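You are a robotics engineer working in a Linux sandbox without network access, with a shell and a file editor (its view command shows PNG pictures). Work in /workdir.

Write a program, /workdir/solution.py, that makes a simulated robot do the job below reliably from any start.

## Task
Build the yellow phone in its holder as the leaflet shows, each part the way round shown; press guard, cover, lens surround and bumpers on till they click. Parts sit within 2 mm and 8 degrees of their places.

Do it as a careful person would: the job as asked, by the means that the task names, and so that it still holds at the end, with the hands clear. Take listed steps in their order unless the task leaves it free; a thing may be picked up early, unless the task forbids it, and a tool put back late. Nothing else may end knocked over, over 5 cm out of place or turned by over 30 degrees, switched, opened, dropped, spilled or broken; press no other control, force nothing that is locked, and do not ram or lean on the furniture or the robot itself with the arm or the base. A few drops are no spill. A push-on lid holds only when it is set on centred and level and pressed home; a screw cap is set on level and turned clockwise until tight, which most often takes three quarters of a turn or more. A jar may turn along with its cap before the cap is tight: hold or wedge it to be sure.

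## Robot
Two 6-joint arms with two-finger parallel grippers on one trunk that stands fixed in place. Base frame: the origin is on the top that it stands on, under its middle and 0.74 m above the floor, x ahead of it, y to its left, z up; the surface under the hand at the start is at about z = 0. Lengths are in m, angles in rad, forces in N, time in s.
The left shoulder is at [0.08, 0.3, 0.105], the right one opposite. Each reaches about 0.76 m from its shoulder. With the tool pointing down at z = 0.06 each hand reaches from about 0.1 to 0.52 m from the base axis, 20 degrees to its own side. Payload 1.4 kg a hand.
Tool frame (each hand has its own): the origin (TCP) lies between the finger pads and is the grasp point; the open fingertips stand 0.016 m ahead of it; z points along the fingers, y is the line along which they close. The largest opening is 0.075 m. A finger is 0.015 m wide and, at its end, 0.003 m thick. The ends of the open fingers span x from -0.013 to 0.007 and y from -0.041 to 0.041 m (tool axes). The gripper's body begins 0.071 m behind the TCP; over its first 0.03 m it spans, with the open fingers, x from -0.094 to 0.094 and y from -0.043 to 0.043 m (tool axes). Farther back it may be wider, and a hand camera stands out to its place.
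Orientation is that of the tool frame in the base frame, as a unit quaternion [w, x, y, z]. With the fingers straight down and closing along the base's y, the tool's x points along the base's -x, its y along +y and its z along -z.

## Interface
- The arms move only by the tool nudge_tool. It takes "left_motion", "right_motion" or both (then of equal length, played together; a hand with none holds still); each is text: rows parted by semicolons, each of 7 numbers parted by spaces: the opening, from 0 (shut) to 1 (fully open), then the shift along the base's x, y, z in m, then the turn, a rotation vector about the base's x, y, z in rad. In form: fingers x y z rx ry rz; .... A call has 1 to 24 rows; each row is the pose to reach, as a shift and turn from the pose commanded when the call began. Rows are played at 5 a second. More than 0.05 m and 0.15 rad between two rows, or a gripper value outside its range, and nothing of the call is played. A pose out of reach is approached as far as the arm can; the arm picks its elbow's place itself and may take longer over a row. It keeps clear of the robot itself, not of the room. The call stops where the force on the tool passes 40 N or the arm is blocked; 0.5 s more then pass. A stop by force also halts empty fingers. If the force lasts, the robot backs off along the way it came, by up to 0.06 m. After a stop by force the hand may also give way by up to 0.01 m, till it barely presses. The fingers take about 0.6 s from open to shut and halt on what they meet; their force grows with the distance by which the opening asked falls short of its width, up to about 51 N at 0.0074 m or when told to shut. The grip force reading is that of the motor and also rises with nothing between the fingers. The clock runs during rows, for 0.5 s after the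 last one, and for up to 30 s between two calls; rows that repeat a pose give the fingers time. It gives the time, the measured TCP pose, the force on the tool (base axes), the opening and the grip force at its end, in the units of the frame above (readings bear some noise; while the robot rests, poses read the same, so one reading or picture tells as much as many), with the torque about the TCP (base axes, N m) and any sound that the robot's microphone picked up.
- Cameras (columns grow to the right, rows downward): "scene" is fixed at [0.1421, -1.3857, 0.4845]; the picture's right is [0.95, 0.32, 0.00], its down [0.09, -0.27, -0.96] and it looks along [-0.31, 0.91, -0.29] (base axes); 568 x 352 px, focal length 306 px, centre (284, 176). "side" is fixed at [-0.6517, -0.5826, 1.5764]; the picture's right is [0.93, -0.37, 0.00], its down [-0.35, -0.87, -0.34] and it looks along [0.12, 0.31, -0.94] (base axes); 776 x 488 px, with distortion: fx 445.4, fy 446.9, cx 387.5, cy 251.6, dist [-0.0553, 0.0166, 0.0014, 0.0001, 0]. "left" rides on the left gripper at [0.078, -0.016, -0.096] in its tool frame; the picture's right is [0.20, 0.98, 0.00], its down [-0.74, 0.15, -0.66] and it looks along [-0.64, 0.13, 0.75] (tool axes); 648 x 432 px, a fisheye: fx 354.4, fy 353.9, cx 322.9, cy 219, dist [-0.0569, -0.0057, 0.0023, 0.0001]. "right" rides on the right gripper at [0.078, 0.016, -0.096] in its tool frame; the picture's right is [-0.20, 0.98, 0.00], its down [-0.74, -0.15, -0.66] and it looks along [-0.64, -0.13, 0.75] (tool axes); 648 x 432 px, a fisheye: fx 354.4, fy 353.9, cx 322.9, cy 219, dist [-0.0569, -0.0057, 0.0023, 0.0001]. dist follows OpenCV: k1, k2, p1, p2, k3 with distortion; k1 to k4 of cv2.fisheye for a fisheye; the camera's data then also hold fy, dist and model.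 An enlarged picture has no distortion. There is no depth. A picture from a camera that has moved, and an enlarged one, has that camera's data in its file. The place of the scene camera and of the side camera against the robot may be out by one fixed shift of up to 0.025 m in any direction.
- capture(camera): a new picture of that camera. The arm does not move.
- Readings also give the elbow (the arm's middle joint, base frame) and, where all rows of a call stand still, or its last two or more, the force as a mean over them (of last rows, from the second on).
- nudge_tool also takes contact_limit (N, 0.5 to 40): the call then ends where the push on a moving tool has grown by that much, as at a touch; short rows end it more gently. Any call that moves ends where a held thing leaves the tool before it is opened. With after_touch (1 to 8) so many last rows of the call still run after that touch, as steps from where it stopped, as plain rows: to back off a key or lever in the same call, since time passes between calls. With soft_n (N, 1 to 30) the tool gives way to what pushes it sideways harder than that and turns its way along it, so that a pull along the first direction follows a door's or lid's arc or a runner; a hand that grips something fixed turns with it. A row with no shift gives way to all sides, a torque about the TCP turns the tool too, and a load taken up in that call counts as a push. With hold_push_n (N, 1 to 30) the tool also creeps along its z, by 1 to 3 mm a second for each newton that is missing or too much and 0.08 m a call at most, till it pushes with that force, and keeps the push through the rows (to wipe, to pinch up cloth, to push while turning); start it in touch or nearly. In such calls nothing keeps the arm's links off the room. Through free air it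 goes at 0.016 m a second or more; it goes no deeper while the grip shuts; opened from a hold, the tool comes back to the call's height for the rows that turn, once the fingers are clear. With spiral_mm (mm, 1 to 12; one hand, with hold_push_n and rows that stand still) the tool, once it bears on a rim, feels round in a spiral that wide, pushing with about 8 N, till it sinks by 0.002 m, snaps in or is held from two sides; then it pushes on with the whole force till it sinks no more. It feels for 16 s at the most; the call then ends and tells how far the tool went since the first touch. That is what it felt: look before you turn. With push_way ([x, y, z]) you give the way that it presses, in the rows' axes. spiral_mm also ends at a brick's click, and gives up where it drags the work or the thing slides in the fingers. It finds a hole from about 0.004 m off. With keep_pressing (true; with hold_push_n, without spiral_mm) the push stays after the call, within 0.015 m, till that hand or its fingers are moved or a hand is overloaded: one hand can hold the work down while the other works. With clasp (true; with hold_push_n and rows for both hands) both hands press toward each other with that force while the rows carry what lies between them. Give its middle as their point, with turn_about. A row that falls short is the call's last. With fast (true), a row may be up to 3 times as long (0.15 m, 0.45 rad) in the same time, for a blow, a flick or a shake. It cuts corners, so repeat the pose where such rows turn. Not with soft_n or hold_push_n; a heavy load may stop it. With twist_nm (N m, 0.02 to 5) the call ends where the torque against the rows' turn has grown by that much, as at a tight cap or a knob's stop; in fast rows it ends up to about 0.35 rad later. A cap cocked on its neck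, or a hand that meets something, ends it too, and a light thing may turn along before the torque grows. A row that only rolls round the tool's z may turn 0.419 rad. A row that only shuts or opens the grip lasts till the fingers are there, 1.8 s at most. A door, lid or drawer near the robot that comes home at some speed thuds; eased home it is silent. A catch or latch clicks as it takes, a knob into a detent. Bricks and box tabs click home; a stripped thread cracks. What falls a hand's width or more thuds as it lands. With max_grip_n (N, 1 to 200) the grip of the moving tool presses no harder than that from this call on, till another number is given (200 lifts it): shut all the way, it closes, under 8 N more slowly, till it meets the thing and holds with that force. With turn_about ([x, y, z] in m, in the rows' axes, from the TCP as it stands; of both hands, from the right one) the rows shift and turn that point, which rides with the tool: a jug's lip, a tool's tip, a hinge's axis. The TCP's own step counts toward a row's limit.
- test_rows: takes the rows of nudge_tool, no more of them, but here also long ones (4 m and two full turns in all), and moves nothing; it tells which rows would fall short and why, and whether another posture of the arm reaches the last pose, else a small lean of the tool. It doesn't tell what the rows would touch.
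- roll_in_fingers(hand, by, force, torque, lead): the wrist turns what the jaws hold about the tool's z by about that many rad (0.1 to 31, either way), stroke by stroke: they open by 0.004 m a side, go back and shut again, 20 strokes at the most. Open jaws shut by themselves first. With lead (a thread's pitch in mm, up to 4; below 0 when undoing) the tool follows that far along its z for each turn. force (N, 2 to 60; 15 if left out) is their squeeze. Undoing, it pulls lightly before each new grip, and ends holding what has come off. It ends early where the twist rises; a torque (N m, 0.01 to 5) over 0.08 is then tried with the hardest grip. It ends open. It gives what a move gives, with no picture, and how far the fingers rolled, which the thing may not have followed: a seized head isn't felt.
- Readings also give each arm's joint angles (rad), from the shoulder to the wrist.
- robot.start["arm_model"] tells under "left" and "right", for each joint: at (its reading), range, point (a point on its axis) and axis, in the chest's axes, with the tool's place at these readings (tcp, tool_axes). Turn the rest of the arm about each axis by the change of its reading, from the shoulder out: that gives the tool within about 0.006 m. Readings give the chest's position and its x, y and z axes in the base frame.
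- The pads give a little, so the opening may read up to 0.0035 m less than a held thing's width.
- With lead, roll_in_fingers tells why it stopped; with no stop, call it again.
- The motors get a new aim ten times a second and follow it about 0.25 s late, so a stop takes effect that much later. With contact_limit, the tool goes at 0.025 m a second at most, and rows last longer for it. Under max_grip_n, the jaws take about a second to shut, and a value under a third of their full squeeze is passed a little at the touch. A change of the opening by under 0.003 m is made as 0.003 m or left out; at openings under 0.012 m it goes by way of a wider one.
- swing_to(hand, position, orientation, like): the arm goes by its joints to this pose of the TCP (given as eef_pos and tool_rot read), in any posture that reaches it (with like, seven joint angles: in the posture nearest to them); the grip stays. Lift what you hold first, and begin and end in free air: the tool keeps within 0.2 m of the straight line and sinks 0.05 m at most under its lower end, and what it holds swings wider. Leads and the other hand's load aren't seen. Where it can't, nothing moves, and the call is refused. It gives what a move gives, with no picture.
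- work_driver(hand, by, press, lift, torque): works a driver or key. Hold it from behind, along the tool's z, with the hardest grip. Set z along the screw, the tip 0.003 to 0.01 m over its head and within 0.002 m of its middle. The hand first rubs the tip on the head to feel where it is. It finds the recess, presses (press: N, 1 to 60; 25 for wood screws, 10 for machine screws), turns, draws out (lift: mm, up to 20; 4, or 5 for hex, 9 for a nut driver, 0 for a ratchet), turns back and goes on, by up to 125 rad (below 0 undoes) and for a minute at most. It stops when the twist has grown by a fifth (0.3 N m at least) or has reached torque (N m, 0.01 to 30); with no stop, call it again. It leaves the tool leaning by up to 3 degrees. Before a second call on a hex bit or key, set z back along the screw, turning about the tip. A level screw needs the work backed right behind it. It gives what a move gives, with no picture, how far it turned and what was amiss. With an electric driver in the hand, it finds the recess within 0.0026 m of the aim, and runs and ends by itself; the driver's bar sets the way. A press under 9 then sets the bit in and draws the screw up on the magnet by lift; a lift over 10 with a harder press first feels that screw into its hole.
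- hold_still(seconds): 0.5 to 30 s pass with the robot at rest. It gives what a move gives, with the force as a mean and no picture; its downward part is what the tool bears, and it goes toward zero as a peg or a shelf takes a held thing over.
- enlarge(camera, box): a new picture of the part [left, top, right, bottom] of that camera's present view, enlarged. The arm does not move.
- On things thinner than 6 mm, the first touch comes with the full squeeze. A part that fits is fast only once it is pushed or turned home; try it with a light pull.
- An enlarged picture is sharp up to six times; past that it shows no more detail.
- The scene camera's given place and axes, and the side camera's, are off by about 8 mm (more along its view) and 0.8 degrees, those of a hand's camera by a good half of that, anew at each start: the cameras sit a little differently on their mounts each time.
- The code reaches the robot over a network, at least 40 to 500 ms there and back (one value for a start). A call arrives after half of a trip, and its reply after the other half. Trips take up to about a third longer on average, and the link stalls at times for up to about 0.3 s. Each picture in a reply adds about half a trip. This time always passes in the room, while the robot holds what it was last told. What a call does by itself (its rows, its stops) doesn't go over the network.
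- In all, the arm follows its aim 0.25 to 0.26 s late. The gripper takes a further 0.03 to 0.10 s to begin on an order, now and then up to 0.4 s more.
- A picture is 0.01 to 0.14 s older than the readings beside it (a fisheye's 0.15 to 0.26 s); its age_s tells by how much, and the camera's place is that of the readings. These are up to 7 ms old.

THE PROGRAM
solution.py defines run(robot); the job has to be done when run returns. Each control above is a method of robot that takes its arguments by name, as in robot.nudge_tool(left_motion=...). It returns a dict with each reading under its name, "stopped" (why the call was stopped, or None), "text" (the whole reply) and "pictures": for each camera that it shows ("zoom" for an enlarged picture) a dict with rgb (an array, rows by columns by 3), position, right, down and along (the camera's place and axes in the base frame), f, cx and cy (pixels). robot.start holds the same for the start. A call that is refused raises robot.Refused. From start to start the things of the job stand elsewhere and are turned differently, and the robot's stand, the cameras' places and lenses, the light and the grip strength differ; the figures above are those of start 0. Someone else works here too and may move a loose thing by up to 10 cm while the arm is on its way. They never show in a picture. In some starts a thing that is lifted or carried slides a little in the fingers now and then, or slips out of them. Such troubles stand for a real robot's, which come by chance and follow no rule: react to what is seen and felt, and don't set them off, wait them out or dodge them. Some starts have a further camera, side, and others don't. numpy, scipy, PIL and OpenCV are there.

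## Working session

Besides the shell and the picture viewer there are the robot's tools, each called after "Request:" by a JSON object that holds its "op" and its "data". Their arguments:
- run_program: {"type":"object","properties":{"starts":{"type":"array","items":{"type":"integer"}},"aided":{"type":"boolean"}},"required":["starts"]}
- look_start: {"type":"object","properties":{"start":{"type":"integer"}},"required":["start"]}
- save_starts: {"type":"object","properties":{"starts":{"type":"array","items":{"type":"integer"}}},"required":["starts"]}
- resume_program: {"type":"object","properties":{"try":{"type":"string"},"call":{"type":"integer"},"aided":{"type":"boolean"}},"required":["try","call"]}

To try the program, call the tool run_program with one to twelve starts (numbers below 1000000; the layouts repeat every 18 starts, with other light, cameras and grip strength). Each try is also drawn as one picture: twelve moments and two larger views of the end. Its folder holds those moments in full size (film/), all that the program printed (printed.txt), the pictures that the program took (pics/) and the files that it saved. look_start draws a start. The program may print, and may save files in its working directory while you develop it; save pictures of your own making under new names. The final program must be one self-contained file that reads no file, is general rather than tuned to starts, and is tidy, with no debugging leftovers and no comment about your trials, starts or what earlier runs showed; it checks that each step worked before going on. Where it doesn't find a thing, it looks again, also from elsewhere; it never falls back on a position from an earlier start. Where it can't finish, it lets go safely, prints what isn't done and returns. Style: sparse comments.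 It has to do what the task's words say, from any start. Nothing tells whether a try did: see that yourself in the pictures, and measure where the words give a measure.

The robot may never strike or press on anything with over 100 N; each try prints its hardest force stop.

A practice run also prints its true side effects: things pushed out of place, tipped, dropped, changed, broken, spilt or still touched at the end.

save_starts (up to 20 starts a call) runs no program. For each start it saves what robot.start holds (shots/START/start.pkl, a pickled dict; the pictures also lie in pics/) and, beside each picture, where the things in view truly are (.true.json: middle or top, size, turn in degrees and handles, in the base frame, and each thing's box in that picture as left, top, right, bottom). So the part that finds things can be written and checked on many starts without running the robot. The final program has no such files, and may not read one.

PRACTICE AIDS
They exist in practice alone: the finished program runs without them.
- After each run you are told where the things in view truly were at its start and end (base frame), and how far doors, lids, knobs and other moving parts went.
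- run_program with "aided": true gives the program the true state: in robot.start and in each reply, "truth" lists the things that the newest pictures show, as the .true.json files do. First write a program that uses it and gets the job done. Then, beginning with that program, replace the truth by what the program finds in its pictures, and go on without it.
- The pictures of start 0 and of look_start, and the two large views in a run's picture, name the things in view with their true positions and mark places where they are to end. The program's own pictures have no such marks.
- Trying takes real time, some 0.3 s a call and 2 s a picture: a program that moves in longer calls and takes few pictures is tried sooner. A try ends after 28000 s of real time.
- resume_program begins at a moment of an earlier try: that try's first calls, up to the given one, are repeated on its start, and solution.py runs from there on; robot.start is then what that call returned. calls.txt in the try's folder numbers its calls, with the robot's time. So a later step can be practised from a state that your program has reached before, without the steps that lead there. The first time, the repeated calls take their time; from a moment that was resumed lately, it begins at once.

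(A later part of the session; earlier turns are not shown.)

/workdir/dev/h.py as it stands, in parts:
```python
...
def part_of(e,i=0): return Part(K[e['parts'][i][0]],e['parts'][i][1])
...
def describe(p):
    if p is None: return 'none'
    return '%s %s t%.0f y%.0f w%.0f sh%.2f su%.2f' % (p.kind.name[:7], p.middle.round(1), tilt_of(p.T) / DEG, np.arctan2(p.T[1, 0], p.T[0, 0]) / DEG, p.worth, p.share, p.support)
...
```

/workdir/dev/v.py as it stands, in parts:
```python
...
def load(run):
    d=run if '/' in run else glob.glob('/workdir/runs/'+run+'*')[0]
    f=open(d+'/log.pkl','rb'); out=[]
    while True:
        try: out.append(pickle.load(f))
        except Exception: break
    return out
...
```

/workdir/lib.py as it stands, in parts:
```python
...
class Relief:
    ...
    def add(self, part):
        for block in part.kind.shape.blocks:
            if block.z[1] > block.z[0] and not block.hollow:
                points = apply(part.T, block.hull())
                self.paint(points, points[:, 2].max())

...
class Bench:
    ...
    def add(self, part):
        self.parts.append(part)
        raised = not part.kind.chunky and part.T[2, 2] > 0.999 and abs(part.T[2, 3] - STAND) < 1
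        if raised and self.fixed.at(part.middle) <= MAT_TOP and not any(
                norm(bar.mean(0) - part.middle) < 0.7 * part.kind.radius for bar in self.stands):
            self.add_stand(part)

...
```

View /workdir/runs/041_start222/film.png

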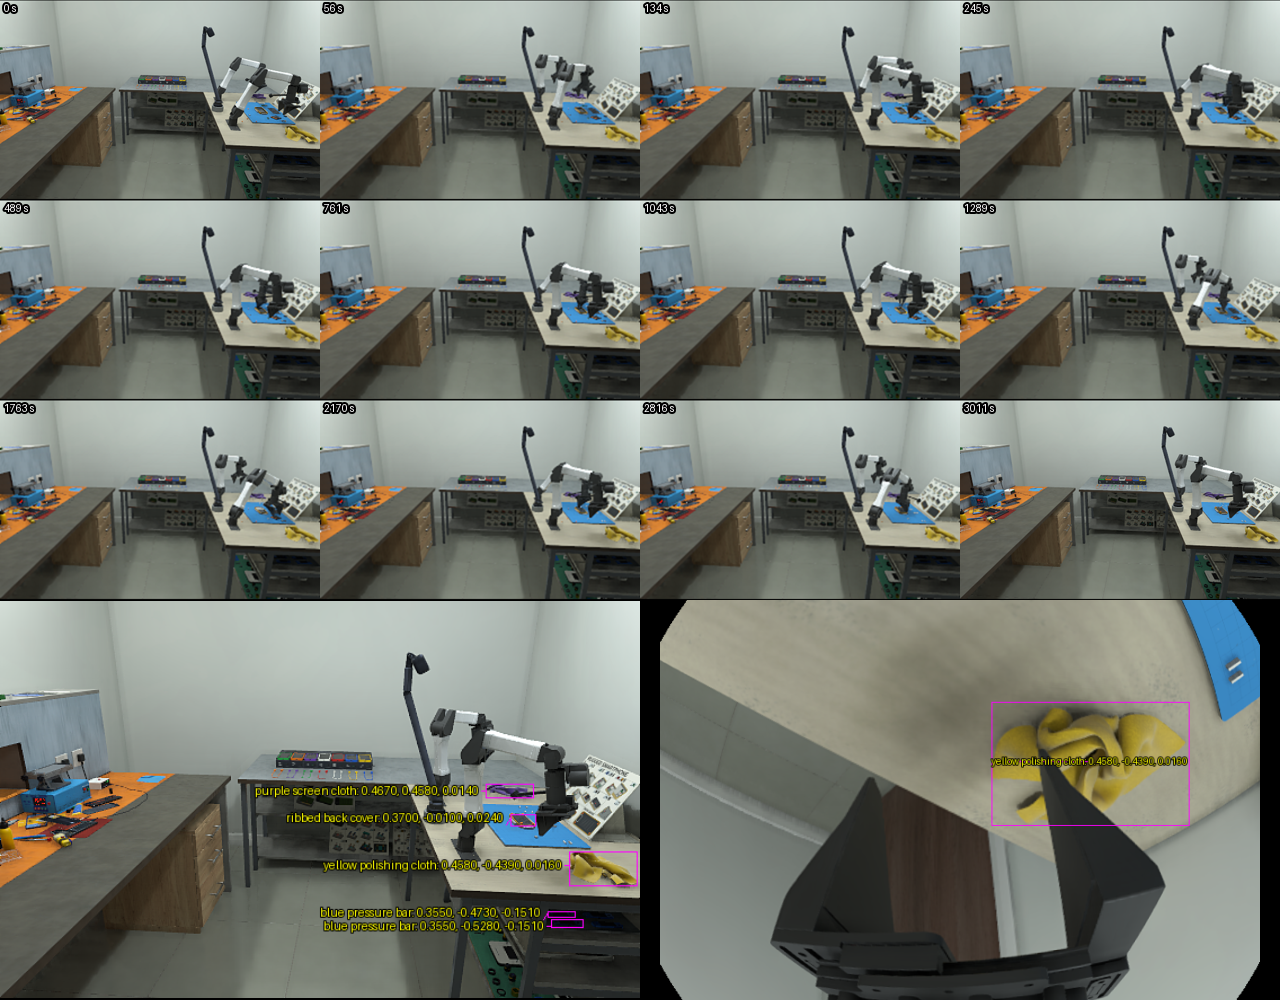

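```bash
cd /workdir; sed -n '1612,1630p' runs/041_start222/trace.txt | cut -c1-200; n=$(grep -n 'did not go home' runs/041_start221/trace.txt | cut -d: -f1); sed -n "$((n-52)),$((n+6))p" runs/041_start221/trace.txt | cut -c1-180; cat dev/w.py | head -30
```

```text
.2546 l 16  [-25.1  59.8  29.1] off [-0.2 -0.4 -0.2] [-0.  -0.1  0.1] F [ 0.3 -0.1  0. ] op 9.9  
.2550 l 16  [-24.8  59.5  29. ] off [-0.5 -0.1 -0.1] [0.1 0.  0.1] F [-0.2  0.7  0.8] op 9.9  
.2554 l 16  [-25.2  59.4  29.2] off [-0.1  0.  -0.3] [0.1 0.1 0.1] F [ 1.4 -0.6  0.3] op 9.9  
  rig 1.00 57 [-0.33 -0.22  0.05] [ 0.06 -0.03 -0.11] sd [0.31 0.25 0.49]
  in hand bumper [-23.7  59.8  30.9] t0 y-150 w102 sh0.54 su0.60 [-0.36  0.01 -0.13] [-0.01  0.07 -0.  ]
  [pic 189 in hand]
  miss [ 0.1   0.23 -0.44] [0.03 0.1  0.24]
  down 5.9/2.8/0.4
  drop 0.05075178534119473 mouth 2
.2560 l 16  [-24.8  58.9  28. ] off [-0.6  0.5 -3.4] [0.2 0.4 0.2] F [0.5 0.1 1.9] op 9.9  
.2561 l 2 {'max_grip_n': 200} [-24.6  59.4  28.4] off [-0.8  0.  -3.7] [ 0.3  0.3 -0.2] F [ 3.  -2.   2.3] op 12.9  
.2563 l 2  [-25.   58.8  28.1] off [-0.4  0.6 -3.5] [ 0.2  0.3 -0.2] F [ 0.3 -0.5  0. ] op 13.0  
.2565 l 6  [-26.3  59.1  39.8] off [ 1.2 -0.1  2.2] [-0.3 -0.5  0.2] F [-3.   2.7 -2. ] op 13.0  
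  rig 1.00 80 [ 0.77 -0.07  0.81] [-0.   -0.04 -0.  ] sd [0.26 0.21 0.49]
  left bumper [-23.3  60.1  28.7] t1 y-150 w-107 sh-0.82 su0.21 [0.27 0.07 0.97] [-0.86  0.67  0.01]
  [pic 190 left]
!!! the bumper did not go home
.2570 l 9  [-23.9  60.2  83.1] off [ 0.4 -0.2 -0.4] [ 0.2 -0.1 -0.4] F [ 0.4 -0.4 -0.2] op 74.8  
.2571 l 2  [-24.1  60.3  83. ] off [ 0.5 -0.3 -0.3] [ 0.2 -0.1 -0.4] F [-0.4  1.2 -0.2] op 74.8  
.1956 r 16  [-24.5  59.6  29. ] off [-0.6  1.3  0.8] [-0.  -0.   0.2] F [-2.6 -3.2 -0.1] op 10.3  
.1960 r 16  [-26.2  61.3  28.7] off [ 1.1 -0.5  1.1] [ 0.  -0.  -0.1] F [-0.4 -0.4 -0.8] op 10.3  
.1964 r 16  [-25.1  61.   30.7] off [ 0.  -0.2 -0.9] [-0.2  0.1 -0.1] F [-0.4  0.3  0.3] op 10.3  
.1968 r 16  [-25.4  61.4  30.6] off [ 0.3 -0.6 -0.8] [-0.2  0.1 -0.3] F [-0.9 -2.2 -0.6] op 10.3  
  rig 1.00 82 [ 0.41 -0.24  0.23] [-0.04  0.   -0.06] sd [0.1  0.21 0.28]
  in hand bumper [-23.6  60.3  31.5] t0 y-150 w-48 sh-0.45 su0.32 [-0.04  0.03 -0.  ] [0.   0.03 0.  ]
  [pic 172 in hand]
  miss [-0.04 -0.35 -1.01] [-0.11  0.1  -0.23]
  down 5.9/2.8/1.0
  drop 1.1404079706108305 mouth 2
.1972 r 16  [-24.3  62.   28.2] off [-0.7 -1.2 -1.6] [-0.3  0.2 -0.1] F [-0.6 -0.3 -0.1] op 10.3  
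.1974 r 8  [-25.3  60.9  28.3] off [ 0.3 -0.   0.1] [-0.   0.  -0.2] F [-1.2  0.1 -0.5] op 10.3  
.1975 r 2 {'max_grip_n': 200} [-25.6  60.4  28.4] off [0.6 0.4 0. ] [ 0.1 -0.  -0.2] F [-0.4  0.9  0.2] op 13.3  
.1976 r 2  [-25.6  60.4  28.4] off [0.6 0.4 0. ] [ 0.1 -0.  -0.2] F [-0.3 -0.2  0.1] op 13.3  
.1978 r 5  [-26.  60.  40.] off [0.5 0.4 2.4] [ 0.2 -0.2 -0.1] F [-1.  -0.5  0.3] op 13.3  
  rig 0.92 90 [-0.04 -0.01 -0.06] [-0.02 -0.01 -0.01] sd [0.1  0.2  0.28]
  left bumper [-27.9  60.5  29.3] t2 y-150 w44 sh0.16 su0.44 [-4.22  0.56  1.61] [ 1.72 -0.52  0.15]
  [pic 173 left]
.1980 r 2  [-23.8  61.   41.4] off [ 0.2 -1.  -1.7] [-0.3 -0.2 -0.2] F [2.2 3.3 1.7] op 0.0  
  rig 0.97 89 [-1.51  0.37 -0.24] [-0.07 -0.1   0.08] sd [0.15 0.3  0.35]
.1984 r 16  [-23.5  60.   37.1] off [-0.1 -0.  -2.4] [-0.1 -0.1 -0. ] F [-0.7 -1.3  0.3] op 0.0  
.1988 r 16  [-24.   60.5  34.3] off [ 0.4 -0.6  0.4] [-0.1  0.1 -0.1] F [-0.7 -0.5 -0.7] op 0.0  
.1992 r 16  [-23.1  60.3  34.6] off [-0.5 -0.3  0.1] [-0.1  0.2 -0.1] F [0.3 0.1 0.5] op 0.0  
.1994 r 6  [-20.9  63.7  31.4] off [-2.7 -3.7 -5.8] [-1.1  0.9 -0.1] F [0.7 0.2 0.8] op 0.0  
  STRAY [2.67 3.67]
.1995 r 4  [-21.4  63.3  36.7] off [0.4 0.2 2.8] [ 0. -0. -0.] F [0.8 0.9 0.3] op 0.0  
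.1999 r 16  [-25.9  56.4  33.2] off [0.2 0.7 1.6] [ 0.2 -0.1  0.2] F [1.2 2.3 0.5] op 0.0  
.2003 r 16  [-25.3  58.3  35.7] off [-0.4 -1.2 -1. ] [-0.2  0.2 -0.1] F [ 0.4 -1.2  0. ] op 0.0  
.2007 r 16  [-26.5  56.2  33.8] off [0.8 0.9 0.9] [ 0.  -0.  -0.1] F [-0.1 -1.4 -0.4] op 0.0  
.2011 r 16  [-26.2  57.2  33.7] off [ 0.5 -0.1  1. ] [-0.1  0.1 -0.2] F [-0.6 -1.3 -2. ] op 0.0  
.2012 r 6  [-25.3  57.5  27.4] off [-0.4 -0.5 -1.7] [-0.2  0.2 -0.1] F [-0.1  0.6 -0.4] op 0.0  
  STRAY [-1.73 -2.46]
.2014 r 3  [-24.5  58.3  35.9] off [-0.8 -0.8 -0.5] [-0.   0.   0.1] F [-1.9 -0.2 -0.4] op 0.0  
.2017 r 16  [-24.3  58.8  34.2] off [-0.   0.2  0.5] [-0.1  0.1 -0.1] F [-0.4 -0.4 -0.2] op 0.0  
.2019 r 6  [-23.8  59.9  28.2] off [-0.5 -0.9 -2.5] [-0.3  0.2 -0.1] F [1.3 1.3 2.7] op 0.0  
.2021 r 4  [-23.2  59.4  27.4] off [-0.4  0.6 -9.7] [-0.2  0.6 -0.1] F [0.6 2.6 6.1] op 0.0  
.2022 r 4  [-22.9  59.2  26.9] off [ -0.7   0.8 -16.3] [-0.4  1.2  0. ] F [-0.3  1.6  7.5] op 0.0  
.2023 r 4  [-23.   59.3  26.5] off [ -0.6   0.7 -22.9] [-0.5  1.6  0.1] F [-2.7 -0.9  6.8] op 0.0  
.2025 r 4  [-23.1  59.5  26. ] off [ -0.5   0.5 -29.4] [-0.7  1.9  0.2] F [-2.4 -0.5  9.9] op 0.0  
.2026 r 4  [-23.3  59.6  25.5] off [ -0.3   0.3 -35.9] [-0.9  2.2  0.2] F [-1.7  1.3 14.9] op 0.0  
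.2028 r 4  [-23.3  59.8  25.1] off [ -0.3   0.2 -42.6] [-1.   2.4  0.3] F [-2.2 -0.7 14.4] op 0.0  
.2029 r 4  [-23.2  59.9  24.6] off [ -0.4   0.1 -49.1] [-1.2  2.8  0.2] F [-4.5  0.5 16. ] op 0.0  
.2030 r 4  [-23.3  60.   24.2] off [ -0.3  -0.1 -55.7] [-1.4  3.3  0.1] F [-4.3 -2.2 19.1] op 0.0  
.2032 r 4  [-23.2  60.3  24. ] off [ -0.3  -0.3 -62.5] [-1.2  3.8 -0.1] F [-5.8 -3.1 19.6] op 0.0  
.2033 r 4  [-23.1  60.4  23.5] off [ -0.4  -0.4 -69.1] [-1.3  3.8 -0. ] F [-5.6 -1.9 23.5] op 0.0  
.2036 r 11  [-21.9  61.1  35. ] off [-1.7 -1.2 -8.3] [-0.6  0.7  0. ] F [-1.6 -1.5  0. ] op 0.0  
  pressed 0 0 False right
.2038 r 5  [-21.4  61.9  50. ] off [-0.6 -1.   1. ] [ 0.2 -0.3 -0. ] F [-1.  -2.5 -0.8] op 0.0  
.2039 r 2  [-21.6  61.8  50.2] off [-0.4 -0.9  0.8] [ 0.1 -0.3 -0.1] F [-1.5 -0.4  0.4] op 75.0  
  rig 0.94 96 [ 0.31 -0.07  0.02] [ 0.04 -0.06  0.22] sd [0.13 0.22 0.3 ]
  left bumper [-24.   60.4  28.7] t2 y-150 w-107 sh-0.80 su0.20 [-0.31  0.34  1.  ] [-0.27 -1.62 -0.04]
  [pic 174 left]
!!! the bumper did not go home
.2041 r 2  [-20.5  61.9  81.9] off [-1.  -0.4 -1.9] [-0.3  0.2  0.1] F [2.9 3.9 1.8] op 75.0  
.2046 r 24  [ -52.6 -397.9  125.6] off [-1.3  0.9  1.7] [ 0.  -0.  -0.4] F [ 1.7 -0.4  2. ] op 75.0  
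.2048 r 4  [ -96.7 -427.6  134. ] off [-1.5  0.1  0.7] [ 0.2  0.  -0.4] F [0.5 0.5 0.1] op 75.0  
.2051 l 12  [-20.9  61.8  82.2] off [-2.7 -1.8  0.5] [ 0.2  0.5 -0.6] F [-4.5  2.5 -2.3] op 75.0  
.2052 l 2  [-20.8  61.5  82.3] off [-2.8 -1.5  0.4] [ 0.2  0.6 -0.5] F [-0.7  0.4  0. ] op 75.0  
  rig 0.99 144 [-1.36 -0.66 -0.14] [0.07 0.15 0.48] sd [0.2  0.39 0.87]
"""dev/w.py cols size RUN:i:half[:x,y,z] ... -> pics/a.jpg"""
import sys; sys.path[:0]=['/workdir','/workdir/dev']
from h import *
ims=[]; C={}
for a in sys.argv[3:]:
    p=a.split(':'); L=C.setdefault(p[0],None) or load(p[0]); C[p[0]]=L; e=L[int(p[1])]
    items=[(K[n],T,(0,255,0)) for n,T in e['parts']]
    c=np.array([float(x) for x in p[3].split(',')]) if p[3:] else part_of(e).middle if items else e.get('P')
    ims.append(overlay(view_of(e),items,c,float(p[2]) if p[2] else None,int(sys.argv[2]),p[0][-3:]+' '+p[1]+' '+e['tag']))
sheet(ims,int(sys.argv[1]))
```

```bash
cd /workdir; python3 dev/w.py 4 330 041_start221:165:22 041_start221:168:22 041_start221:172:22 041_start221:173:22 041_start222:186:22 041_start222:188:22 041_start222:189:22 041_start222:190:40; n=$(grep -n 'did not go home' runs/041_start221/trace.txt | cut -d: -f1); sed -n "1,${n}p" runs/041_start221/trace.txt | grep -E 'in hand|slide|=====|held' | tail -24 | cut -c1-170
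```

```text
  in hand bumper [23.5 59.8 30.1] t0 y90 w179 sh0.32 su0.81 [-0.44 -0.1  -0.07] [-0.01  0.09  0.  ]
  [pic 158 in hand]
===== bumper right final cost 1.5 hold [2.   0.   1.15] tilts 8.102757220740386e-05 8.102307404556086e-05 10.45 20.45 [-23.6  60.   24.7]
.1839 r 2 {'max_grip_n': 5} [ -60.9 -135.3   10.9] off [-0.3 -0.4 -0.8] [ 0.1 -0.3 -0.2] F [-0.9 -0.4  0.3] op 6.9 BROKEN ['stopped in row 2 (right hand): the held thing 
  held 7.8 10.45
  slide bumper [-22.5  59.3  37. ] t1 y-150 w5 sh-0.15 su0.45 [-0.18  0.37  0.14] [0.43 0.84 0.  ]
  in hand bumper [-22.5  59.2  36.9] t0 y-150 w6 sh-0.17 su0.47 [-0.28 -0.15 -0.08] [-0.02 -0.   -0.  ]
  [pic 164 in hand]
  in hand bumper [-23.8  61.3  35.3] t0 y-150 w2 sh-0.18 su0.46 [-0.25 -0.1  -0.07] [-0.01 -0.01 -0.  ]
  [pic 165 in hand]
  in hand bumper [-23.7  60.7  34.1] t0 y-150 w-8 sh-0.18 su0.39 [-0.19 -0.04 -0.06] [-0.   -0.02 -0.  ]
  [pic 166 in hand]
  in hand bumper [-23.5  60.4  33.9] t0 y-150 w10 sh-0.12 su0.47 [-0.33 -0.17 -0.09] [-0.02  0.01 -0.  ]
  [pic 167 in hand]
  in hand bumper [-23.   60.1  30.5] t0 y-150 w19 sh-0.09 su0.49 [-0.39 -0.19 -0.11] [-0.02 -0.   -0.  ]
  [pic 168 in hand]
  in hand bumper [-23.2  59.4  30.2] t0 y-150 w-49 sh-0.40 su0.26 [-0.12  0.   -0.02] [0.   0.06 0.  ]
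  [pic 169 in hand]
  in hand bumper [-23.6  58.9  29.9] t0 y-150 w-43 sh-0.40 su0.31 [0.   0.05 0.01] [0.01 0.05 0.  ]
  [pic 170 in hand]
  in hand bumper [-23.   61.   29.2] t0 y-150 w-41 sh-0.41 su0.35 [ 0.02 -0.01  0.  ] [0.   0.01 0.  ]
  [pic 171 in hand]
  in hand bumper [-23.6  60.3  31.5] t0 y-150 w-48 sh-0.45 su0.32 [-0.04  0.03 -0.  ] [0.   0.03 0.  ]
  [pic 172 in hand]
```

View /workdir/pics/a.jpg

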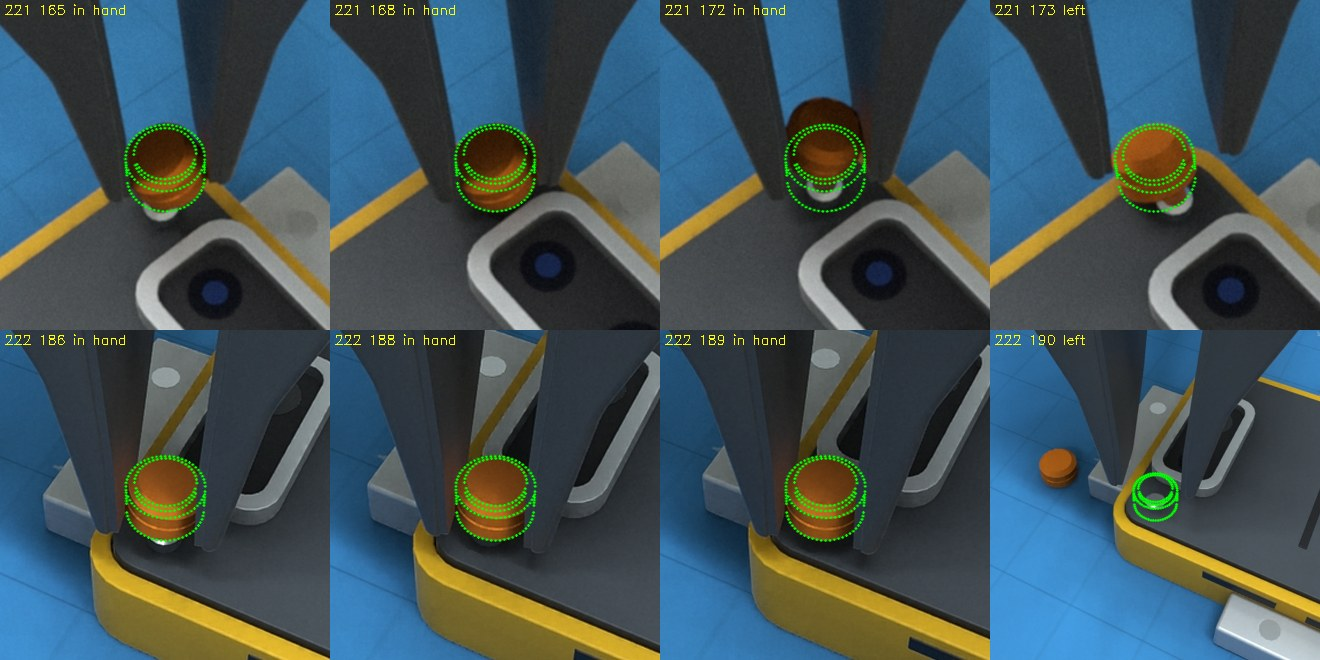

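```bash
cd /workdir; python3 - <<'E'
import ast,re,collections
src=open('lib.py').read(); t=ast.parse(src)
defs=set()
for n in ast.walk(t):
    if isinstance(n,(ast.FunctionDef,ast.ClassDef)): defs.add(n.name)
    if isinstance(n,ast.Name) and isinstance(n.ctx,ast.Store): defs.add(n.id)
    if isinstance(n,ast.Attribute) and isinstance(n.ctx,ast.Store): defs.add(n.attr)
loads=collections.Counter()
for n in ast.walk(t):
    if isinstance(n,ast.Name) and isinstance(n.ctx,ast.Load): loads[n.id]+=1
    if isinstance(n,ast.Attribute) and isinstance(n.ctx,ast.Load): loads[n.attr]+=1
print([d for d in defs if not loads[d]])
for f in ast.walk(t):
    if isinstance(f,ast.FunctionDef):
        used={n.id for n in ast.walk(f) if isinstance(n,ast.Name) and isinstance(n.ctx,ast.Load)}
        st={n.id for n in ast.walk(f) if isinstance(n,ast.Name) and isinstance(n.ctx,ast.Store)}|{a.arg for a in f.args.args}
        u=st-used-{'_','self'}
        if u: print(f.name,u)
print(max(len(l) for l in src.split('\n')), sum(len(l)>125 for l in src.split('\n')), len(src.split('\n')))
E
grep -n 'trace\|log(\|describe' lib.py | grep -v 'np.log' | head; awk 'length>128{print FILENAME": "FNR": "length}' src/*.py | while read a b c; do sed -n "${b%:}p" ${a%:} | grep -v DBG | cut -c1-160; done
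```

```text
['run', '__init__', '_']
outlines {'score'}
145 11 2322
1384:        """Middles and orientations at which edges in the picture trace all four sides of a part's top, on the phone."""
1407:    def traced(self, kind, near):
1454:            found += self.tumbled(last.kind, point, spread, 6) + self.traced(last.kind, point)
1910:                        part for part in sight.traced(kind, point) if part.support > 0.6 and part.share > -0.3])
            if self.play(rows[:24], grip) and len(rows) <= 24 or attempt and norm(gap(goal, self.read) * (1, 1, 1, 99, 99, 99)) < 12:
        best = max((Fit(view, edges, pose(shift), doubt, (3, 2, 1, 0.6, 0.4), pose()) for shift in shifts[np.argsort(-scores)[:6]]),
            free = np.array([relief.lift(tools, room) < limit for room, limit in zip(rooms, [-min(0.6, height / 5)] * 3 + [min(1, height / 3)])])
                self.bench.parts.remove(min((known for known in self.bench.parts if known.kind is best.kind and not known.seated),
```

```bash
cd /workdir; cat dev/e38.py; cat dev/h.py; cat /tmp/t41.py; ls runs | grep -E '^03[4-8]' | tr '\n' ' '
```

```text
import zlib
class Spy:
    def __init__(s, r): s._r, s.start, s.Refused = r, r.start, r.Refused
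    def __getattr__(s, n):
        def call(**k):
            r = getattr(s._r, n)(**k)
            if r.get('truth'): TRUTH[0] = r['truth']
            return r
        return call
DUE = [0]
_insert = Job.insert
def _drop_insert(self, move):
    if not DUE[0]:
        return _insert(self, move)
    DUE[0] -= 1
    arm, kind = move.arm, move.part.kind
    for _ in range(50):
        if kind.radius > 20:
            side = RNG.choice([1, 1, -1])
            p = np.array([side * RNG.uniform(25, 58), RNG.uniform(-45, 45) * (0.4 if kind is COVER else 1), 0])
            if RNG.random() < 0.25 and kind is not COVER: p = np.array([RNG.uniform(-25, 25), RNG.choice([1, -1]) * RNG.uniform(62, 90), 0])
        else:
            p = np.array([RNG.uniform(-45, 45), RNG.uniform(-80, 80), 0]) if RNG.random() < 0.5 else move.goal[:3, 3] * (1, 1, 0) + RNG.normal(0, 7, 3) * (1, 1, 0)
        T = pose(p + Z * RNG.uniform(32, 45), turn(Z * RNG.normal(0, 0.25)) @ move.goal[:3, :3]) @ inv(move.hold)
        if arm.ease(T[None], 60)[0] > 0.05: break
    self.go(arm, T)
    trace('DROP', kind.name, p)
    part = move.part; part.T = arm.tool @ move.hold; arm.load = None
    arm.fingers(min(move.width + 6, OPEN), max_grip_n=200); arm.fingers(arm.grip)
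    raise Slipped(part)
Job.insert = _drop_insert
def _run(robot):
    global RNG
    RNG = np.random.default_rng(zlib.crc32(repr(robot.start['left_joint angles']).encode() + robot.start['pictures']['left']['rgb'].tobytes()))
    job = Job(Spy(robot)); job.survey()
    for kind, n in ((LOGIC, 2), (SELFIE, 1), (PORT, 2), (MOTOR, 2), (GUARD, 2), (BATTERY, 2), (COVER, 2), (SURROUND, 2)):
        DUE[0] = n
        try:
            job.install(kind, kind.places[0])
        except Lost as e:
            trace('LOST', e); print('LOST', e); DUE[0] = 0
    job.free_hands(); [park(a) for a in job.arms]
import sys; sys.path[:0]=['/workdir','/workdir/dev']
from v import *
import time
np.set_printoptions(precision=2,suppress=True,linewidth=200)
class FakeArm:
    def __init__(s,e):
        s.opening=e['opening']; s.errors=None; s.balance=[e['balance']]*3; s._m=inv(e['tool'])@e['cam'][1]; s.tool=e['tool']
    def mount(s,_): return s._m
    def ahead(s,p): return p[...,0]>-255
    hand_solids=Arm.hand_solids; hand_hulls=Arm.hand_hulls
def bench_of(e):
    b=Bench(); b.robot=e.get('robot',pose((-370,0,0))); b.leaflet=e['leaflet']; b.stands=list(e['stands'])
    for st in b.stands: b.fixed.paint(st,STAND)
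    for n,T,seated in e['bench']:
        p=Part(K[n],T); p.seated=seated; b.parts.append(p)
    return b
def part_of(e,i=0): return Part(K[e['parts'][i][0]],e['parts'][i][1])
def sight_of(e):
    b=bench_of(e); wo=[]
    if e['parts'] and e['tag']!='tile':
        p=part_of(e); wo=[q for q in b.parts if q.kind is p.kind and norm(q.middle-p.middle)<8]
    return Sight(view_of(e),FakeArm(e),b,wo)
def describe(p):
    if p is None: return 'none'
    return '%s %s t%.0f y%.0f w%.0f sh%.2f su%.2f' % (p.kind.name[:7], p.middle.round(1), tilt_of(p.T) / DEG, np.arctan2(p.T[1, 0], p.T[0, 0]) / DEG, p.worth, p.share, p.support)
import types, json
def arms_of(s,bench):
    import off
    _,arms,F=off.layout(s%18)
    for a in arms: a.relief=bench.fixed
    return arms
def full_bench(e):
    b=bench_of(e)
    if b.leaflet is not None:
        a,c=b.leaflet[0],b.leaflet[1]; d=unit(c-a)
        b.add_leaflet(pose((a+c)/2,turn(Z*(np.arctan2(d[1],d[0])-np.pi/2))))
    return b
def mdesc(m):
    if not m: return 'none'
    return '%s %s c%.1f t%.0f/%.0f hold %s open %.1f goal %s'%(m.arm.side[0],'F' if m.final else 'r',m.cost,180-tilt_of(m.part.T@inv(m.hold))/DEG,180-tilt_of(m.goal@inv(m.hold))/DEG,m.hold[:3,3].round(1),m.opening,m.goal[:3,3].round())
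KEY={'logic board':'logic','blue camera':'blue cam','large camera':'large','earpiece':'earp','selfie camera':'selfie','port board':'port','loudspeaker':'loud','vibration motor':'motor','guard':'guard','battery':'battery','cover':'back cover','lens surround':'surround','bumper':'bumper'}
FS={}
def F_of(run):
    import off
    s=int(run.split('start')[1])%18
    if s not in FS: FS[s]=off.layout(s)[2]
    return FS[s]
def true_of(e,name,F,near=None):
    c=[t for t in e.get('truth') or [] if KEY[name] in t['name'] and 'centre' in t]
    if not c: return None
    t=min(c,key=lambda t:0 if near is None else norm(np.array(t['centre'])*1000-F-near))
    return np.array(t['centre'])*1000-F, t.get('tilt'), t['yaw']+90
def tdesc(t): return 'none' if t is None else '%s t%.0f y%.0f'%(t[0].round(1),t[1],t[2])
import sys; sys.path[:0]=['/workdir','/workdir/dev']
from h import *
for run,idx in [a.split(':') for a in sys.argv[1:]]:
    L=load(run); s=int(run.split('start')[1])
    for i in idx.split(','):
        e=L[int(i)]; b=full_bench(e); p=part_of(e); b.parts=[q for q in b.parts if q.kind is not p.kind or q.seated]; b.add(p); arms=arms_of(s,b)
        t=time.time(); pl=Planner(arms,b,p,p.kind.places[0]); m=pl.plan(p)
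        print(run,i,describe(p),len(list(grasp_families(p,pl.relief))),mdesc(m),'%.0f s'%(time.time()-t))
        arm=min(arms, key=lambda arm: norm(p.middle - arm.shoulder)); t=time.time(); S=pl.shoves(arm,p); print('  shoves',len(S),'%.0f s'%(time.time()-t))
        for (a,c),o in S[:2]: print('     ',a[:3,3],c[:3,3],a[:3,2],o)
034_start1 034_start4 034_start9 035_start0 035_start1 036_start0 036_start1 037_start144 037_start145 037_start146 037_start148 037_start150 037_start151 037_start153 037_start154 037_start160 037_start161 038_start162 038_start163 038_start164 038_start165 038_start166 038_start167 038_start168 038_start169 
```

```bash
cd /workdir; grep -c '' /dev/null; for f in runs/03[3-9]*/trace.txt runs/041*/trace.txt; do grep -HE 'inspect (logic|port|guard|battery|cover|lens).* t1[2-8][0-9] ' $f | awk '{print $1,$3,$4,$(NF-4),$(NF-1),$NF}' | sed 's/runs.//;s/.trace.txt//' | head -3; done; grep -l 'pressed 6 0 False' runs/03[3-9]*/trace.txt runs/041*/trace.txt
```

```text
0
033_start121: lens surround t180 sh0.06 su0.90
037_start144: lens surround t179 sh0.17 su0.87
037_start145: port board t179 sh-0.82 su0.00
037_start145: port board t179 sh-0.82 su0.00
037_start145: port board t180 sh-0.83 su0.00
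037_start150: logic board t180 sh-0.56 su0.10
037_start150: logic board t180 sh-0.55 su0.09
037_start150: guard [-2.2 t170 sh-0.59 su0.60
037_start153: battery [-3.6 t180 sh-0.81 su0.91
037_start153: battery [ t179 sh-0.72 su0.59
037_start154: logic board t179 sh-0.82 su0.03
037_start154: logic board t179 sh-0.82 su0.04
037_start160: guard [42.9 t177 sh-0.80 su0.02
037_start160: guard [36. t172 sh-0.77 su0.11
037_start160: guard [-3.7 t177 sh-0.23 su0.55
037_start161: port board t179 sh-0.82 su0.45
037_start161: port board t179 sh-0.82 su0.46
037_start161: port board t179 sh-0.82 su0.46
038_start162: port board t180 sh0.78 su0.62
038_start162: port board t180 sh0.77 su0.68
038_start162: port board t173 sh0.79 su0.77
038_start163: port board t171 sh0.80 su0.86
038_start163: port board t172 sh0.81 su0.83
038_start163: port board t172 sh0.81 su0.80
038_start164: port board t180 sh0.72 su0.83
038_start164: port board t180 sh0.76 su0.80
038_start164: port board t180 sh0.80 su0.72
038_start165: port board t180 sh0.81 su0.69
038_start165: port board t180 sh0.81 su0.62
038_start165: port board t180 sh0.81 su0.65
038_start166: lens surround t177 sh-0.17 su0.12
038_start166: lens surround t172 sh-0.11 su0.12
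038_start167: port board t180 sh0.80 su0.80
038_start167: port board t180 sh0.80 su0.69
038_start167: port board t180 sh0.80 su0.86
038_start168: logic board t138 sh0.08 su0.11
038_start168: logic board t155 sh0.79 su0.77
038_start168: logic board t155 sh0.83 su0.85
038_start169: port board t177 sh-0.23 su0.67
038_start169: port board t180 sh-0.03 su0.76
038_start169: port board t180 sh-0.03 su0.67
039_start200: lens surround t180 sh0.15 su0.88
039_start203: lens surround t180 sh0.15 su0.89
039_start204: port board t175 sh0.77 su0.77
039_start204: port board t180 sh0.82 su0.81
039_start204: port board t180 sh0.78 su0.83
039_start207: lens surround t180 sh0.14 su0.89
039_start209: lens surround t180 sh0.11 su0.93
041_start212: cover [ t180 sh-0.12 su0.39
041_start212: lens surround t180 sh0.13 su0.89
041_start212: lens surround t180 sh-0.24 su0.17
041_start216: lens surround t180 sh0.09 su0.92
041_start218: lens surround t180 sh0.14 su0.87
041_start218: lens surround t170 sh-0.49 su0.44
041_start222: lens surround t180 sh0.11 su0.91
runs/037_start161/trace.txt
runs/038_start162/trace.txt
runs/038_start166/trace.txt
runs/038_start167/trace.txt
runs/038_start169/trace.txt
```

```bash
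cd /workdir; for f in runs/039*/trace.txt runs/041*/trace.txt; do echo "$(echo $f | cut -c6-17): $(grep -E 'inspect lens|===== lens' $f | sed -E 's/.*inspect lens surround \[.*\] (t[0-9]+) y\S+ (w\S+) .*su(\S+)/\1,\2/; s/===== lens surround (.)\S* (.).*/>\1\2/' | tr '\n' ' ')"; done; grep -h 'left lens' runs/038_start16[2679]/trace.txt runs/037_start161/trace.txt | awk '{print $NF, $0}' | sed -E 's/.*(t[0-9]+) y.*su(\S+) (\[[^]]*\]).*/\1 \2 \3/' | tr '\n' ';' | cut -c1-1500
```

```text
039_start200: t180,w583 >rr t0,w790 >lf 
039_start201: t0,w706 >rf 
039_start202: t0,w496 >rf 
039_start203: t180,w598 >rr t0,w600 >lf 
039_start204: 
039_start205: t1,w581 >rf 
039_start206: t1,w659 >rf 
039_start207: t180,w597 >rr t0,w907 >rf 
039_start208: t0,w623 >rf 
039_start209: t180,w641 >rr t0,w627 >lf 
039_start210: t0,w613 >rf 
039_start211: t0,w677 >rf 
041_start212: t180,w598 >rr t0,w829 >lf t180,w-79 t25,w-78 t0,w435 t0,w555 >lf 
041_start213: t0,w487 >rf 
041_start214: t0,w601 >rf 
041_start215: t1,w545 >rf 
041_start216: t180,w618 >rr t0,w548 >lf 
041_start217: t1,w651 >rf 
041_start218: t180,w564 >rr t0,w-147 t170,w-109 t0,w584 >rf 
041_start219: t0,w662 >rf 
041_start220: t0,w449 >rf 
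041_start221: t0,w542 >rf 
041_start222: t180,w634 >rr t1,w795 >lf 
041_start223: t0,w530 >rf t0,w553 >lf 
t1 0.95 [ 0.28 -0.13  0.21];t2 0.98 [ 0.46 -0.24  0.14];t1 0.99 [-0.06 -0.15  0.11];t1 0.94 [0.36 0.02 0.11];t2 0.99 [ 0.3  -0.04  0.11];t2 0.99 [ 0.26 -0.1   0.09];t1 0.99 [-0.04 -0.22  0.23];t2 0.98 [ 0.01 -0.25  0.09];t2 0.99 [-0.1  -0.18  0.06];t1 0.98 [ 0.05 -0.26  0.11];t1 0.98 [ 0.03 -0.24  0.07];t1 0.99 [-0.1  -0.16  0.07];t1 0.98 [ 0.01 -0.31  0.24];t1 0.99 [-0.07  0.02  0.09];t1 0.99 [-0.07 -0.25  0.09];t1 0.94 [-0.04  0.05  0.17];t2 0.99 [ 0.08 -0.06  0.11];t2 0.99 [ 0.1  -0.19  0.06];t1 0.99 [-0.08 -0.27  0.28];t1 0.99 [ 0.08 -0.26  0.06];t2 0.99 [-0.03 -0.2   0.11];t3 0.99 [ 2.4  -0.17  0.46];t3 1.00 [ 2.37 -0.12  0.59];t3 1.00 [ 3.02 -0.23  0.58];t1 1.00 [ 0.29 -0.2   0.17];t1 0.99 [ 0.37 -0.26  0.08];t1 1.00 [-0.03 -0.24  0.07];t1 0.97 [ 0.44 -0.35  0.21];t1 0.99 [ 0.33 -0.24  0.11];t1 0.99 [-0.06 -0.07  0.1 ];t1 0.94 [ 0.19 -0.11  0.19];t1 0.99 [ 0.34 -0.21  0.1 ];t1 0.99 [-0.01 -0.11  0.08];t1 0.96 [ 0.09 -0.13  0.2 ];t2 0.99 [ 0.19 -0.07  0.12];t1 1.00 [-0.08 -0.25  0.07];t1 0.93 [-0.06  0.05  0.22];t2 0.99 [-0.07  0.24  0.1 ];t2 0.99 [-0.11  0.24  0.12];t1 0.93 [0.37 0.02 0.27];t2 0.98 [ 0.5  -0.14  0.16];t1 0.99 [-0.11 -0.2   0.09];t1 1.00 [-0.03 -0.26  0.18];t1 0.99 [-0.04 -0.05  0.1 ];t1 1.00 [-0.1  -0.14  0.05];t1 0.98 [ 0.39 -0.3   0.17];t2 0.98 [ 0.35 -0.29  0.11];t1 0.99 [ 0.   -0.17  0.11];t1 0.98 [ 0.1  -0.17  0.16];t1 1.00 [ 0.27 -0.3   0.1 ];t1 0.99 [ 0.11 -0.27  0.1 ];t1 0.95 [ 0.2  -0.12  0.16];t1 0.99 [ 0.24 -0.1   0.11];t2 0.98 [-0.15  0.1   
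```

```bash
cd /workdir; python3 - <<'E'
import sys; sys.path[:0]=['/workdir','/workdir/dev']
from h import *
for r in ('038_start162','038_start166','038_start167','038_start169','037_start161'):
    L=load(r)
    for i,e in enumerate(L):
        if e['tag'] in('inspect',) and e['parts'] and e['parts'][0][0]=='lens surround':
            t=[t for t in e.get('truth') or [] if 'surround' in t['name']]
            print(r[-3:],i,describe(part_of(e))[8:42], t and t[0].get('tilt'),end=' | ')
    print()
E
```

```text
162 464 [  95.3 -214.8   17.5] t180 y-180  0 | 162 469 [-101.3  -12.8   10.6] t0 y0 w0 sh 0 | 162 473 [19.4 35.4 26.3] t0 y14 w0 sh0.00  0 | 162 481 [-30.9  87.3  16.7] t38 y89 w0 sh0 145 | 162 482 [-30.6  87.2  16.6] t142 y90 w0 sh 145 | 162 484 [-7.5 87.7 18.8] t38 y0 w0 sh0.00  145 | 162 485 [-6.8 86.7 17.3] t36 y1 w0 sh0.00  145 | 162 486 [-6.5 86.9 15.8] t36 y1 w0 sh0.00  145 | 162 491 [-98.3 -10.1  10.6] t0 y1 w0 sh0.0 180 | 162 504 [ 0.2 56.6 26.2] t0 y0 w0 sh0.00 s 180 | 162 513 [ 0.1 56.9 26.2] t0 y-0 w0 sh0.00  180 | 162 523 [ 0.3 56.5 26.2] t0 y0 w0 sh0.00 s 180 | 162 535 [ 0.2 56.5 26.2] t0 y-0 w0 sh0.00  180 | 162 544 [ 0.6 56.6 26.2] t0 y-0 w0 sh0.00  180 | 162 554 [ 0.2 56.5 26.2] t0 y-0 w0 sh0.00  180 | 162 568 [ 0.1 56.5 26.2] t0 y-0 w0 sh0.00  180 | 162 574 [ 3.  56.9 27.2] t4 y0 w0 sh0.00 s 176 | 162 575 [ 3.  57.4 26.8] t4 y0 w0 sh0.00 s 176 | 162 576 [ 2.5 56.8 26.9] t4 y0 w0 sh0.00 s 176 | 162 580 [ 4.3 56.9 27.7] t4 y0 w0 sh0.00 s 176 | 162 581 [ 4.5 57.2 27. ] t4 y0 w0 sh0.00 s 176 | 162 582 [ 4.1 56.5 26.8] t4 y0 w0 sh0.00 s 176 | 162 593 [ 0.1 56.6 26.2] t0 y0 w0 sh0.00 s 180 | 162 602 [ 0.1 56.9 26.2] t0 y-0 w0 sh0.00  180 | 162 613 [ 0.1 56.5 26.2] t0 y0 w0 sh0.00 s 180 | 162 623 [ 0.2 56.6 26.2] t0 y0 w0 sh0.00 s 180 | 162 635 [ 0.5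 56.5 26.2] t0 y0 w0 sh0.00 s 180 | 162 649 [ 0.3 56.5 26.2] t0 y-0 w0 sh0.00  180 | 162 660 [ 0.1 56.5 26.2] t0 y-0 w0 sh0.00  180 | 162 672 [ 0.2 56.5 26.2] t0 y0 w0 sh0.00 s 180 | 162 682 [ 0.2 56.4 26.2] t0 y-0 w0 sh0.00  180 | 162 691 [ 0.2 56.5 26.2] t0 y0 w0 sh0.00 s 180 | 
166 140 [  95.4 -214.7   17.4] t0 y-0 w0 s 0 | 166 181 [  95.3 -214.7   17.6] t0 y-0 w0 s 0 | 166 223 [  95.3 -214.7   17.6] t0 y0 w0 sh 0 | 166 1021 [  95.4 -214.7   17.4] t0 y0 w0 sh 0 | 166 1025 [-16.1 -57.6  26.4] t0 y12 w0 sh0. 0 | 166 1033 [ 18.6 -67.7  28. ] t177 y-10 w0 s 91 | 166 1034 [ 15.6 -67.1  28.7] t172 y-10 w0 s 91 | 
167 2121 [  95.4 -214.8   17.5] t0 y0 w0 sh 0 | 167 2125 [-11.9  84.1  17.8] t44 y10 w0 sh0 146 | 167 2126 [-12.2  84.3  17.3] t44 y12 w0 sh0 146 | 167 2127 [-11.4  84.6  16.9] t143 y19 w0 sh 146 | 167 2132 [-91.5 -62.8  10.3] t1 y-83 w0 sh0 180 | 167 2140 [-16.9  47.1  30.9] t3 y13 w0 sh0. 175 | 167 2141 [-17.1  48.2  30.9] t4 y13 w0 sh0. 175 | 167 2142 [-23.8  46.7  29.3] t5 y14 w0 sh0. 175 | 167 2152 [ 6.6 57.7 30.6] t3 y-2 w0 sh0.00  178 | 167 2153 [ 1.1 57.3 26.3] t0 y-0 w0 sh0.00  178 | 167 2154 [ 0.6 56.3 26.4] t0 y0 w0 sh0.00 s 178 | 167 2158 [ 6.8 58.2 30.6] t3 y-1 w0 sh0.00  178 | 167 2159 [ 7.5 57.5 30.2] t4 y-0 w0 sh0.00  178 | 167 2160 [ 7.4 58.2 29.9] t3 y-1 w0 sh0.00  178 | 167 2164 [ 6.2 57.6 30.6] t3 y-1 w0 sh0.00  178 | 167 2165 [ 7.3 57.4 30.3] t4 y-0 w0 sh0.00  178 | 167 2166 [ 0.6 56.6 26.6] t0 y1 w0 sh0.00 s 178 | 167 2170 [ 6.7 56.4 30.6] t0 y2 w0 sh0.00 s 177 | 167 2171 [ 6.9 54.9 30.6] t0 y2 w0 sh0.00 s 177 | 167 2172 [ 7.  55.5 30.6] t0 y2 w0 sh0.00 s 177 | 167 2177 [ 7.4 57.7 30.6] t0 y2 w0 sh0.00 s 177 | 167 2178 [ 7.7 56.7 30.6] t0 y4 w0 sh0.00 s 177 | 167 2179 [ 0.3 56.4 26.5] t0 y3 w0 sh0.00 s 177 | 167 2183 [ 8.  57.6 30.6] t0 y-0 w0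 sh0.00  178 | 167 2184 [ 8.2 57.3 29.8] t3 y0 w0 sh0.00 s 178 | 167 2185 [ 7.9 57.1 29.5] t2 y-1 w0 sh0.00  178 | 167 2197 [ 1.8 54.6 30.7] t175 y163 w0 sh0. 176 | 167 2198 [ 2.6 55.1 29.2] t3 y164 w0 sh0.00 176 | 167 2199 [ 0.8 53.8 29.5] t4 y163 w0 sh0.00 176 | 167 2209 [-87.8  44.3  10.3] t0 y-1 w0 sh0. 180 | 167 2219 [ 2.  55.6 30.7] t175 y166 w0 sh0. 176 | 167 2220 [ 2.6 55.5 29.4] t177 y167 w0 sh0. 176 | 167 2221 [ 1.6 54.5 29.5] t176 y166 w0 sh0. 176 | 167 2229 [-78.1  68.6  10.6] t0 y64 w0 sh0. 173 | 167 2248 [-5.4 56.  30.5] t176 y170 w0 sh0. 177 | 167 2249 [-4.3 56.9 29.3] t3 y171 w0 sh0.00 177 | 167 2250 [-5.6 55.6 29.6] t4 y170 w0 sh0.00 177 | 167 2256 [-88.3  43.6  10.4] t0 y0 w0 sh0.0 180 | 167 2273 [-0.3 64.7 30.9] t5 y165 w0 sh0.00 173 | 167 2274 [ 0.8 64.6 31.1] t10 y165 w0 sh0.0 173 | 167 2275 [ 8.9 65.  30.7] t0 y166 w0 sh0.00 173 | 167 2277 [-0.1 64.9 32.9] t10 y164 w0 sh0.0 173 | 167 2278 [ 0.6 64.5 32.1] t10 y165 w0 sh0.0 173 | 167 2279 [ 9.6 65.3 31.3] t9 y163 w0 sh0.00 173 | 167 2325 [-0.  64.8 32.8] t10 y164 w0 sh0.0 173 | 167 2326 [ 0.7 64.5 32.2] t10 y165 w0 sh0.0 173 | 167 2327 [ 9.8 65.4 31.6] t10 y162 w0 sh0.0 173 | 167 2358 [-289.2  398.8    1.2] t1 y116 w0  173 | 167 2359 [-295.2  395.3    1.7] t0 y159 w0  173 | 167 2360 [-295.7  395.2    1.7] t0 y159 w0  173 | 167 2368 [ 0.2 64.7 32.6] t10 y165 w0 sh0.0 173 | 167 2369 [ 2.3 63.3 30.2] t9 y166 w0 sh0.00 173 | 167 2370 [ 1.9 63.2 30.4] t9 y166 w0 sh0.00 173 | 167 2372 [-0.  64.8 32.8] t10 y164 w0 sh0.0 173 | 167 2373 [ 0.6 64.5 32.3] t10 y165 w0 sh0.0 173 | 167 2374 [ 9.8 65.2 31.4] t9 y162 w0 sh0.00 173 | 167 2416 [ 0.3 64.8 32.5] t10 y164 w0 sh0.0 173 | 167 2417 [ 0.8 64.5 32.1] t10 y165 w0 sh0.0 173 | 167 2418 [ 9.7 65.5 31.5] t11 y161 w0 sh0.0 173 | 167 2419 [ 0.8 64.3 32.1] t9 y165 w0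 sh0.00 173 | 167 2420 [ 2.7 63.  30.5] t2 y165 w0 sh0.00 173 | 167 2421 [ 2.5 64.6 31.1] t10 y167 w0 sh0.0 173 | 167 2425 [ 0.1 64.8 32.4] t10 y164 w0 sh0.0 173 | 167 2426 [ 0.4 64.5 32.2] t10 y165 w0 sh0.0 173 | 167 2427 [ 9.6 65.3 31.4] t8 y163 w0 sh0.00 173 | 167 2469 [ 0.1 64.8 32.7] t10 y165 w0 sh0.0 173 | 167 2470 [ 0.7 64.5 32.1] t10 y165 w0 sh0.0 173 | 167 2471 [ 9.6 65.2 31.5] t9 y163 w0 sh0.00 173 | 167 2472 [ 0.8 64.3 32.1] t9 y165 w0 sh0.00 173 | 167 2473 [ 1.  65.1 32.2] t9 y166 w0 sh0.00 173 | 167 2474 [ 1.8 65.6 31.6] t8 y165 w0 sh0.00 173 | 167 2505 [-286.   393.4    1.4] t0 y118 w0  173 | 167 2506 [-288.2  389.7    1.7] t180 y91 w0 173 | 167 2507 [-287.8  390.6    1.7] t180 y89 w0 173 | 167 2514 [-0.2 64.9 32.9] t10 y165 w0 sh0.0 173 | 167 2515 [ 2.2 63.2 30.2] t8 y166 w0 sh0.00 173 | 167 2516 [ 2.  63.  30.4] t9 y165 w0 sh0.00 173 | 167 2523 [-0.3 65.  32.8] t10 y164 w0 sh0.0 173 | 167 2524 [ 1.6 62.5 33.1] t13 y168 w0 sh0.0 173 | 167 2525 [ 9.3 65.1 31.3] t8 y163 w0 sh0.00 173 | 167 2567 [ 0.2 64.8 32.6] t10 y164 w0 sh0.0 173 | 167 2568 [ 0.6 64.5 32.2] t11 y165 w0 sh0.0 173 | 167 2569 [ 9.5 65.2 31.3] t8 y163 w0 sh0.00 173 | 167 2600 [-295.9  396.4    1.7] t180 y2 w0  173 | 167 2601 [-295.7  395.7    1.7] t180 y0 w0  173 | 167 2602 [-295.5  395.6    1.7] t180 y0 w0  173 | 167 2603 [-254.1  231.7    1.3] t180 y140 w 173 | 167 2604 [-248.5  232.8    1.3] t0 y140 w0  173 | 167 2605 [-230.7 -346.2    2.4] t4 y103 w0  173 | 167 2606 [-229.5 -345.8    2.5] t176 y103 w 173 | 167 2613 [ 0.1 64.7 32.5] t10 y165 w0 sh0.0 173 | 167 2614 [-0.  64.6 32.6] t10 y165 w0 sh0.0 173 | 167 2615 [ 9.7 65.3 31.4] t9 y162 w0 sh0.00 173 | 
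169 265 [  95.4 -214.7   17.4] t1 y0 w0 sh 0 | 169 270 [51.8 87.2 10.7] t0 y60 w0 sh0.00  180 | 169 274 [48.3 88.7 10.6] t0 y63 w0 sh0.00  180 | 169 285 [ 0.1 56.6 26.3] t0 y0 w0 sh0.00 s 180 | 169 301 [ 0.1 56.9 26.3] t0 y1 w0 sh0.00 s 180 | 169 310 [ 0.4 56.7 26.3] t0 y0 w0 sh0.00 s 180 | 169 321 [ 0.2 56.9 26.3] t0 y1 w0 sh0.00 s 180 | 169 330 [-0.1 56.8 26.3] t0 y0 w0 sh0.00 s 180 | 169 335 [ 0.2 56.9 26.4] t0 y0 w0 sh0.00 s 180 | 169 339 [ 0.3 56.7 26.3] t0 y0 w0 sh0.00 s 180 | 169 352 [ 0.2 56.7 26.3] t0 y1 w0 sh0.00 s 180 | 169 363 [ 0.3 56.9 26.3] t0 y0 w0 sh0.00 s 180 | 169 374 [-0.1 56.9 26.3] t0 y0 w0 sh0.00 s 180 | 169 386 [-0.1 56.6 26.3] t0 y0 w0 sh0.00 s 180 | 169 395 [-0.1 56.7 26.3] t0 y0 w0 sh0.00 s 180 | 169 407 [-0.1 56.7 26.3] t0 y0 w0 sh0.00 s 180 | 169 416 [ 0.3 56.8 26.3] t0 y1 w0 sh0.00 s 180 | 169 425 [ 0.2 56.8 26.3] t0 y-0 w0 sh0.00  180 | 169 437 [ 0.2 56.9 26.3] t0 y1 w0 sh0.00 s 180 | 169 447 [ 0.3 56.7 26.3] t0 y0 w0 sh0.00 s 180 | 169 461 [ 0.4 57.  26.3] t0 y1 w0 sh0.00 s 180 | 169 473 [-0.  56.9 26.3] t0 y1 w0 sh0.00 s 180 | 169 484 [ 0.  56.7 26.3] t0 y0 w0 sh0.00 s 180 | 169 493 [ 0.3 56.9 26.3] t0 y1 w0 sh0.00 s 180 | 
161 234 [  95.4 -214.7   17.4] t0 y0 w0 sh 0 | 161 240 [  95.3 -214.8   17.2] t0 y1 w0 sh 0 | 161 250 [-4.2 60.9 29.9] t170 y-0 w0 sh0.0 25 | 161 251 [-2.2 67.5 26.1] t26 y11 w0 sh0.00 25 | 161 252 [-2.4 67.  25.7] t26 y11 w0 sh0.00 25 | 161 256 [-3.2 71.3 25.7] t28 y9 w0 sh0.00  25 | 161 257 [-2.9 71.2 24.8] t27 y9 w0 sh0.00  25 | 161 258 [-2.9 71.  24.2] t27 y9 w0 sh0.00  25 | 161 264 [-101.6  -92.1   10.5] t0 y-1 w0 s 0 | 
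```

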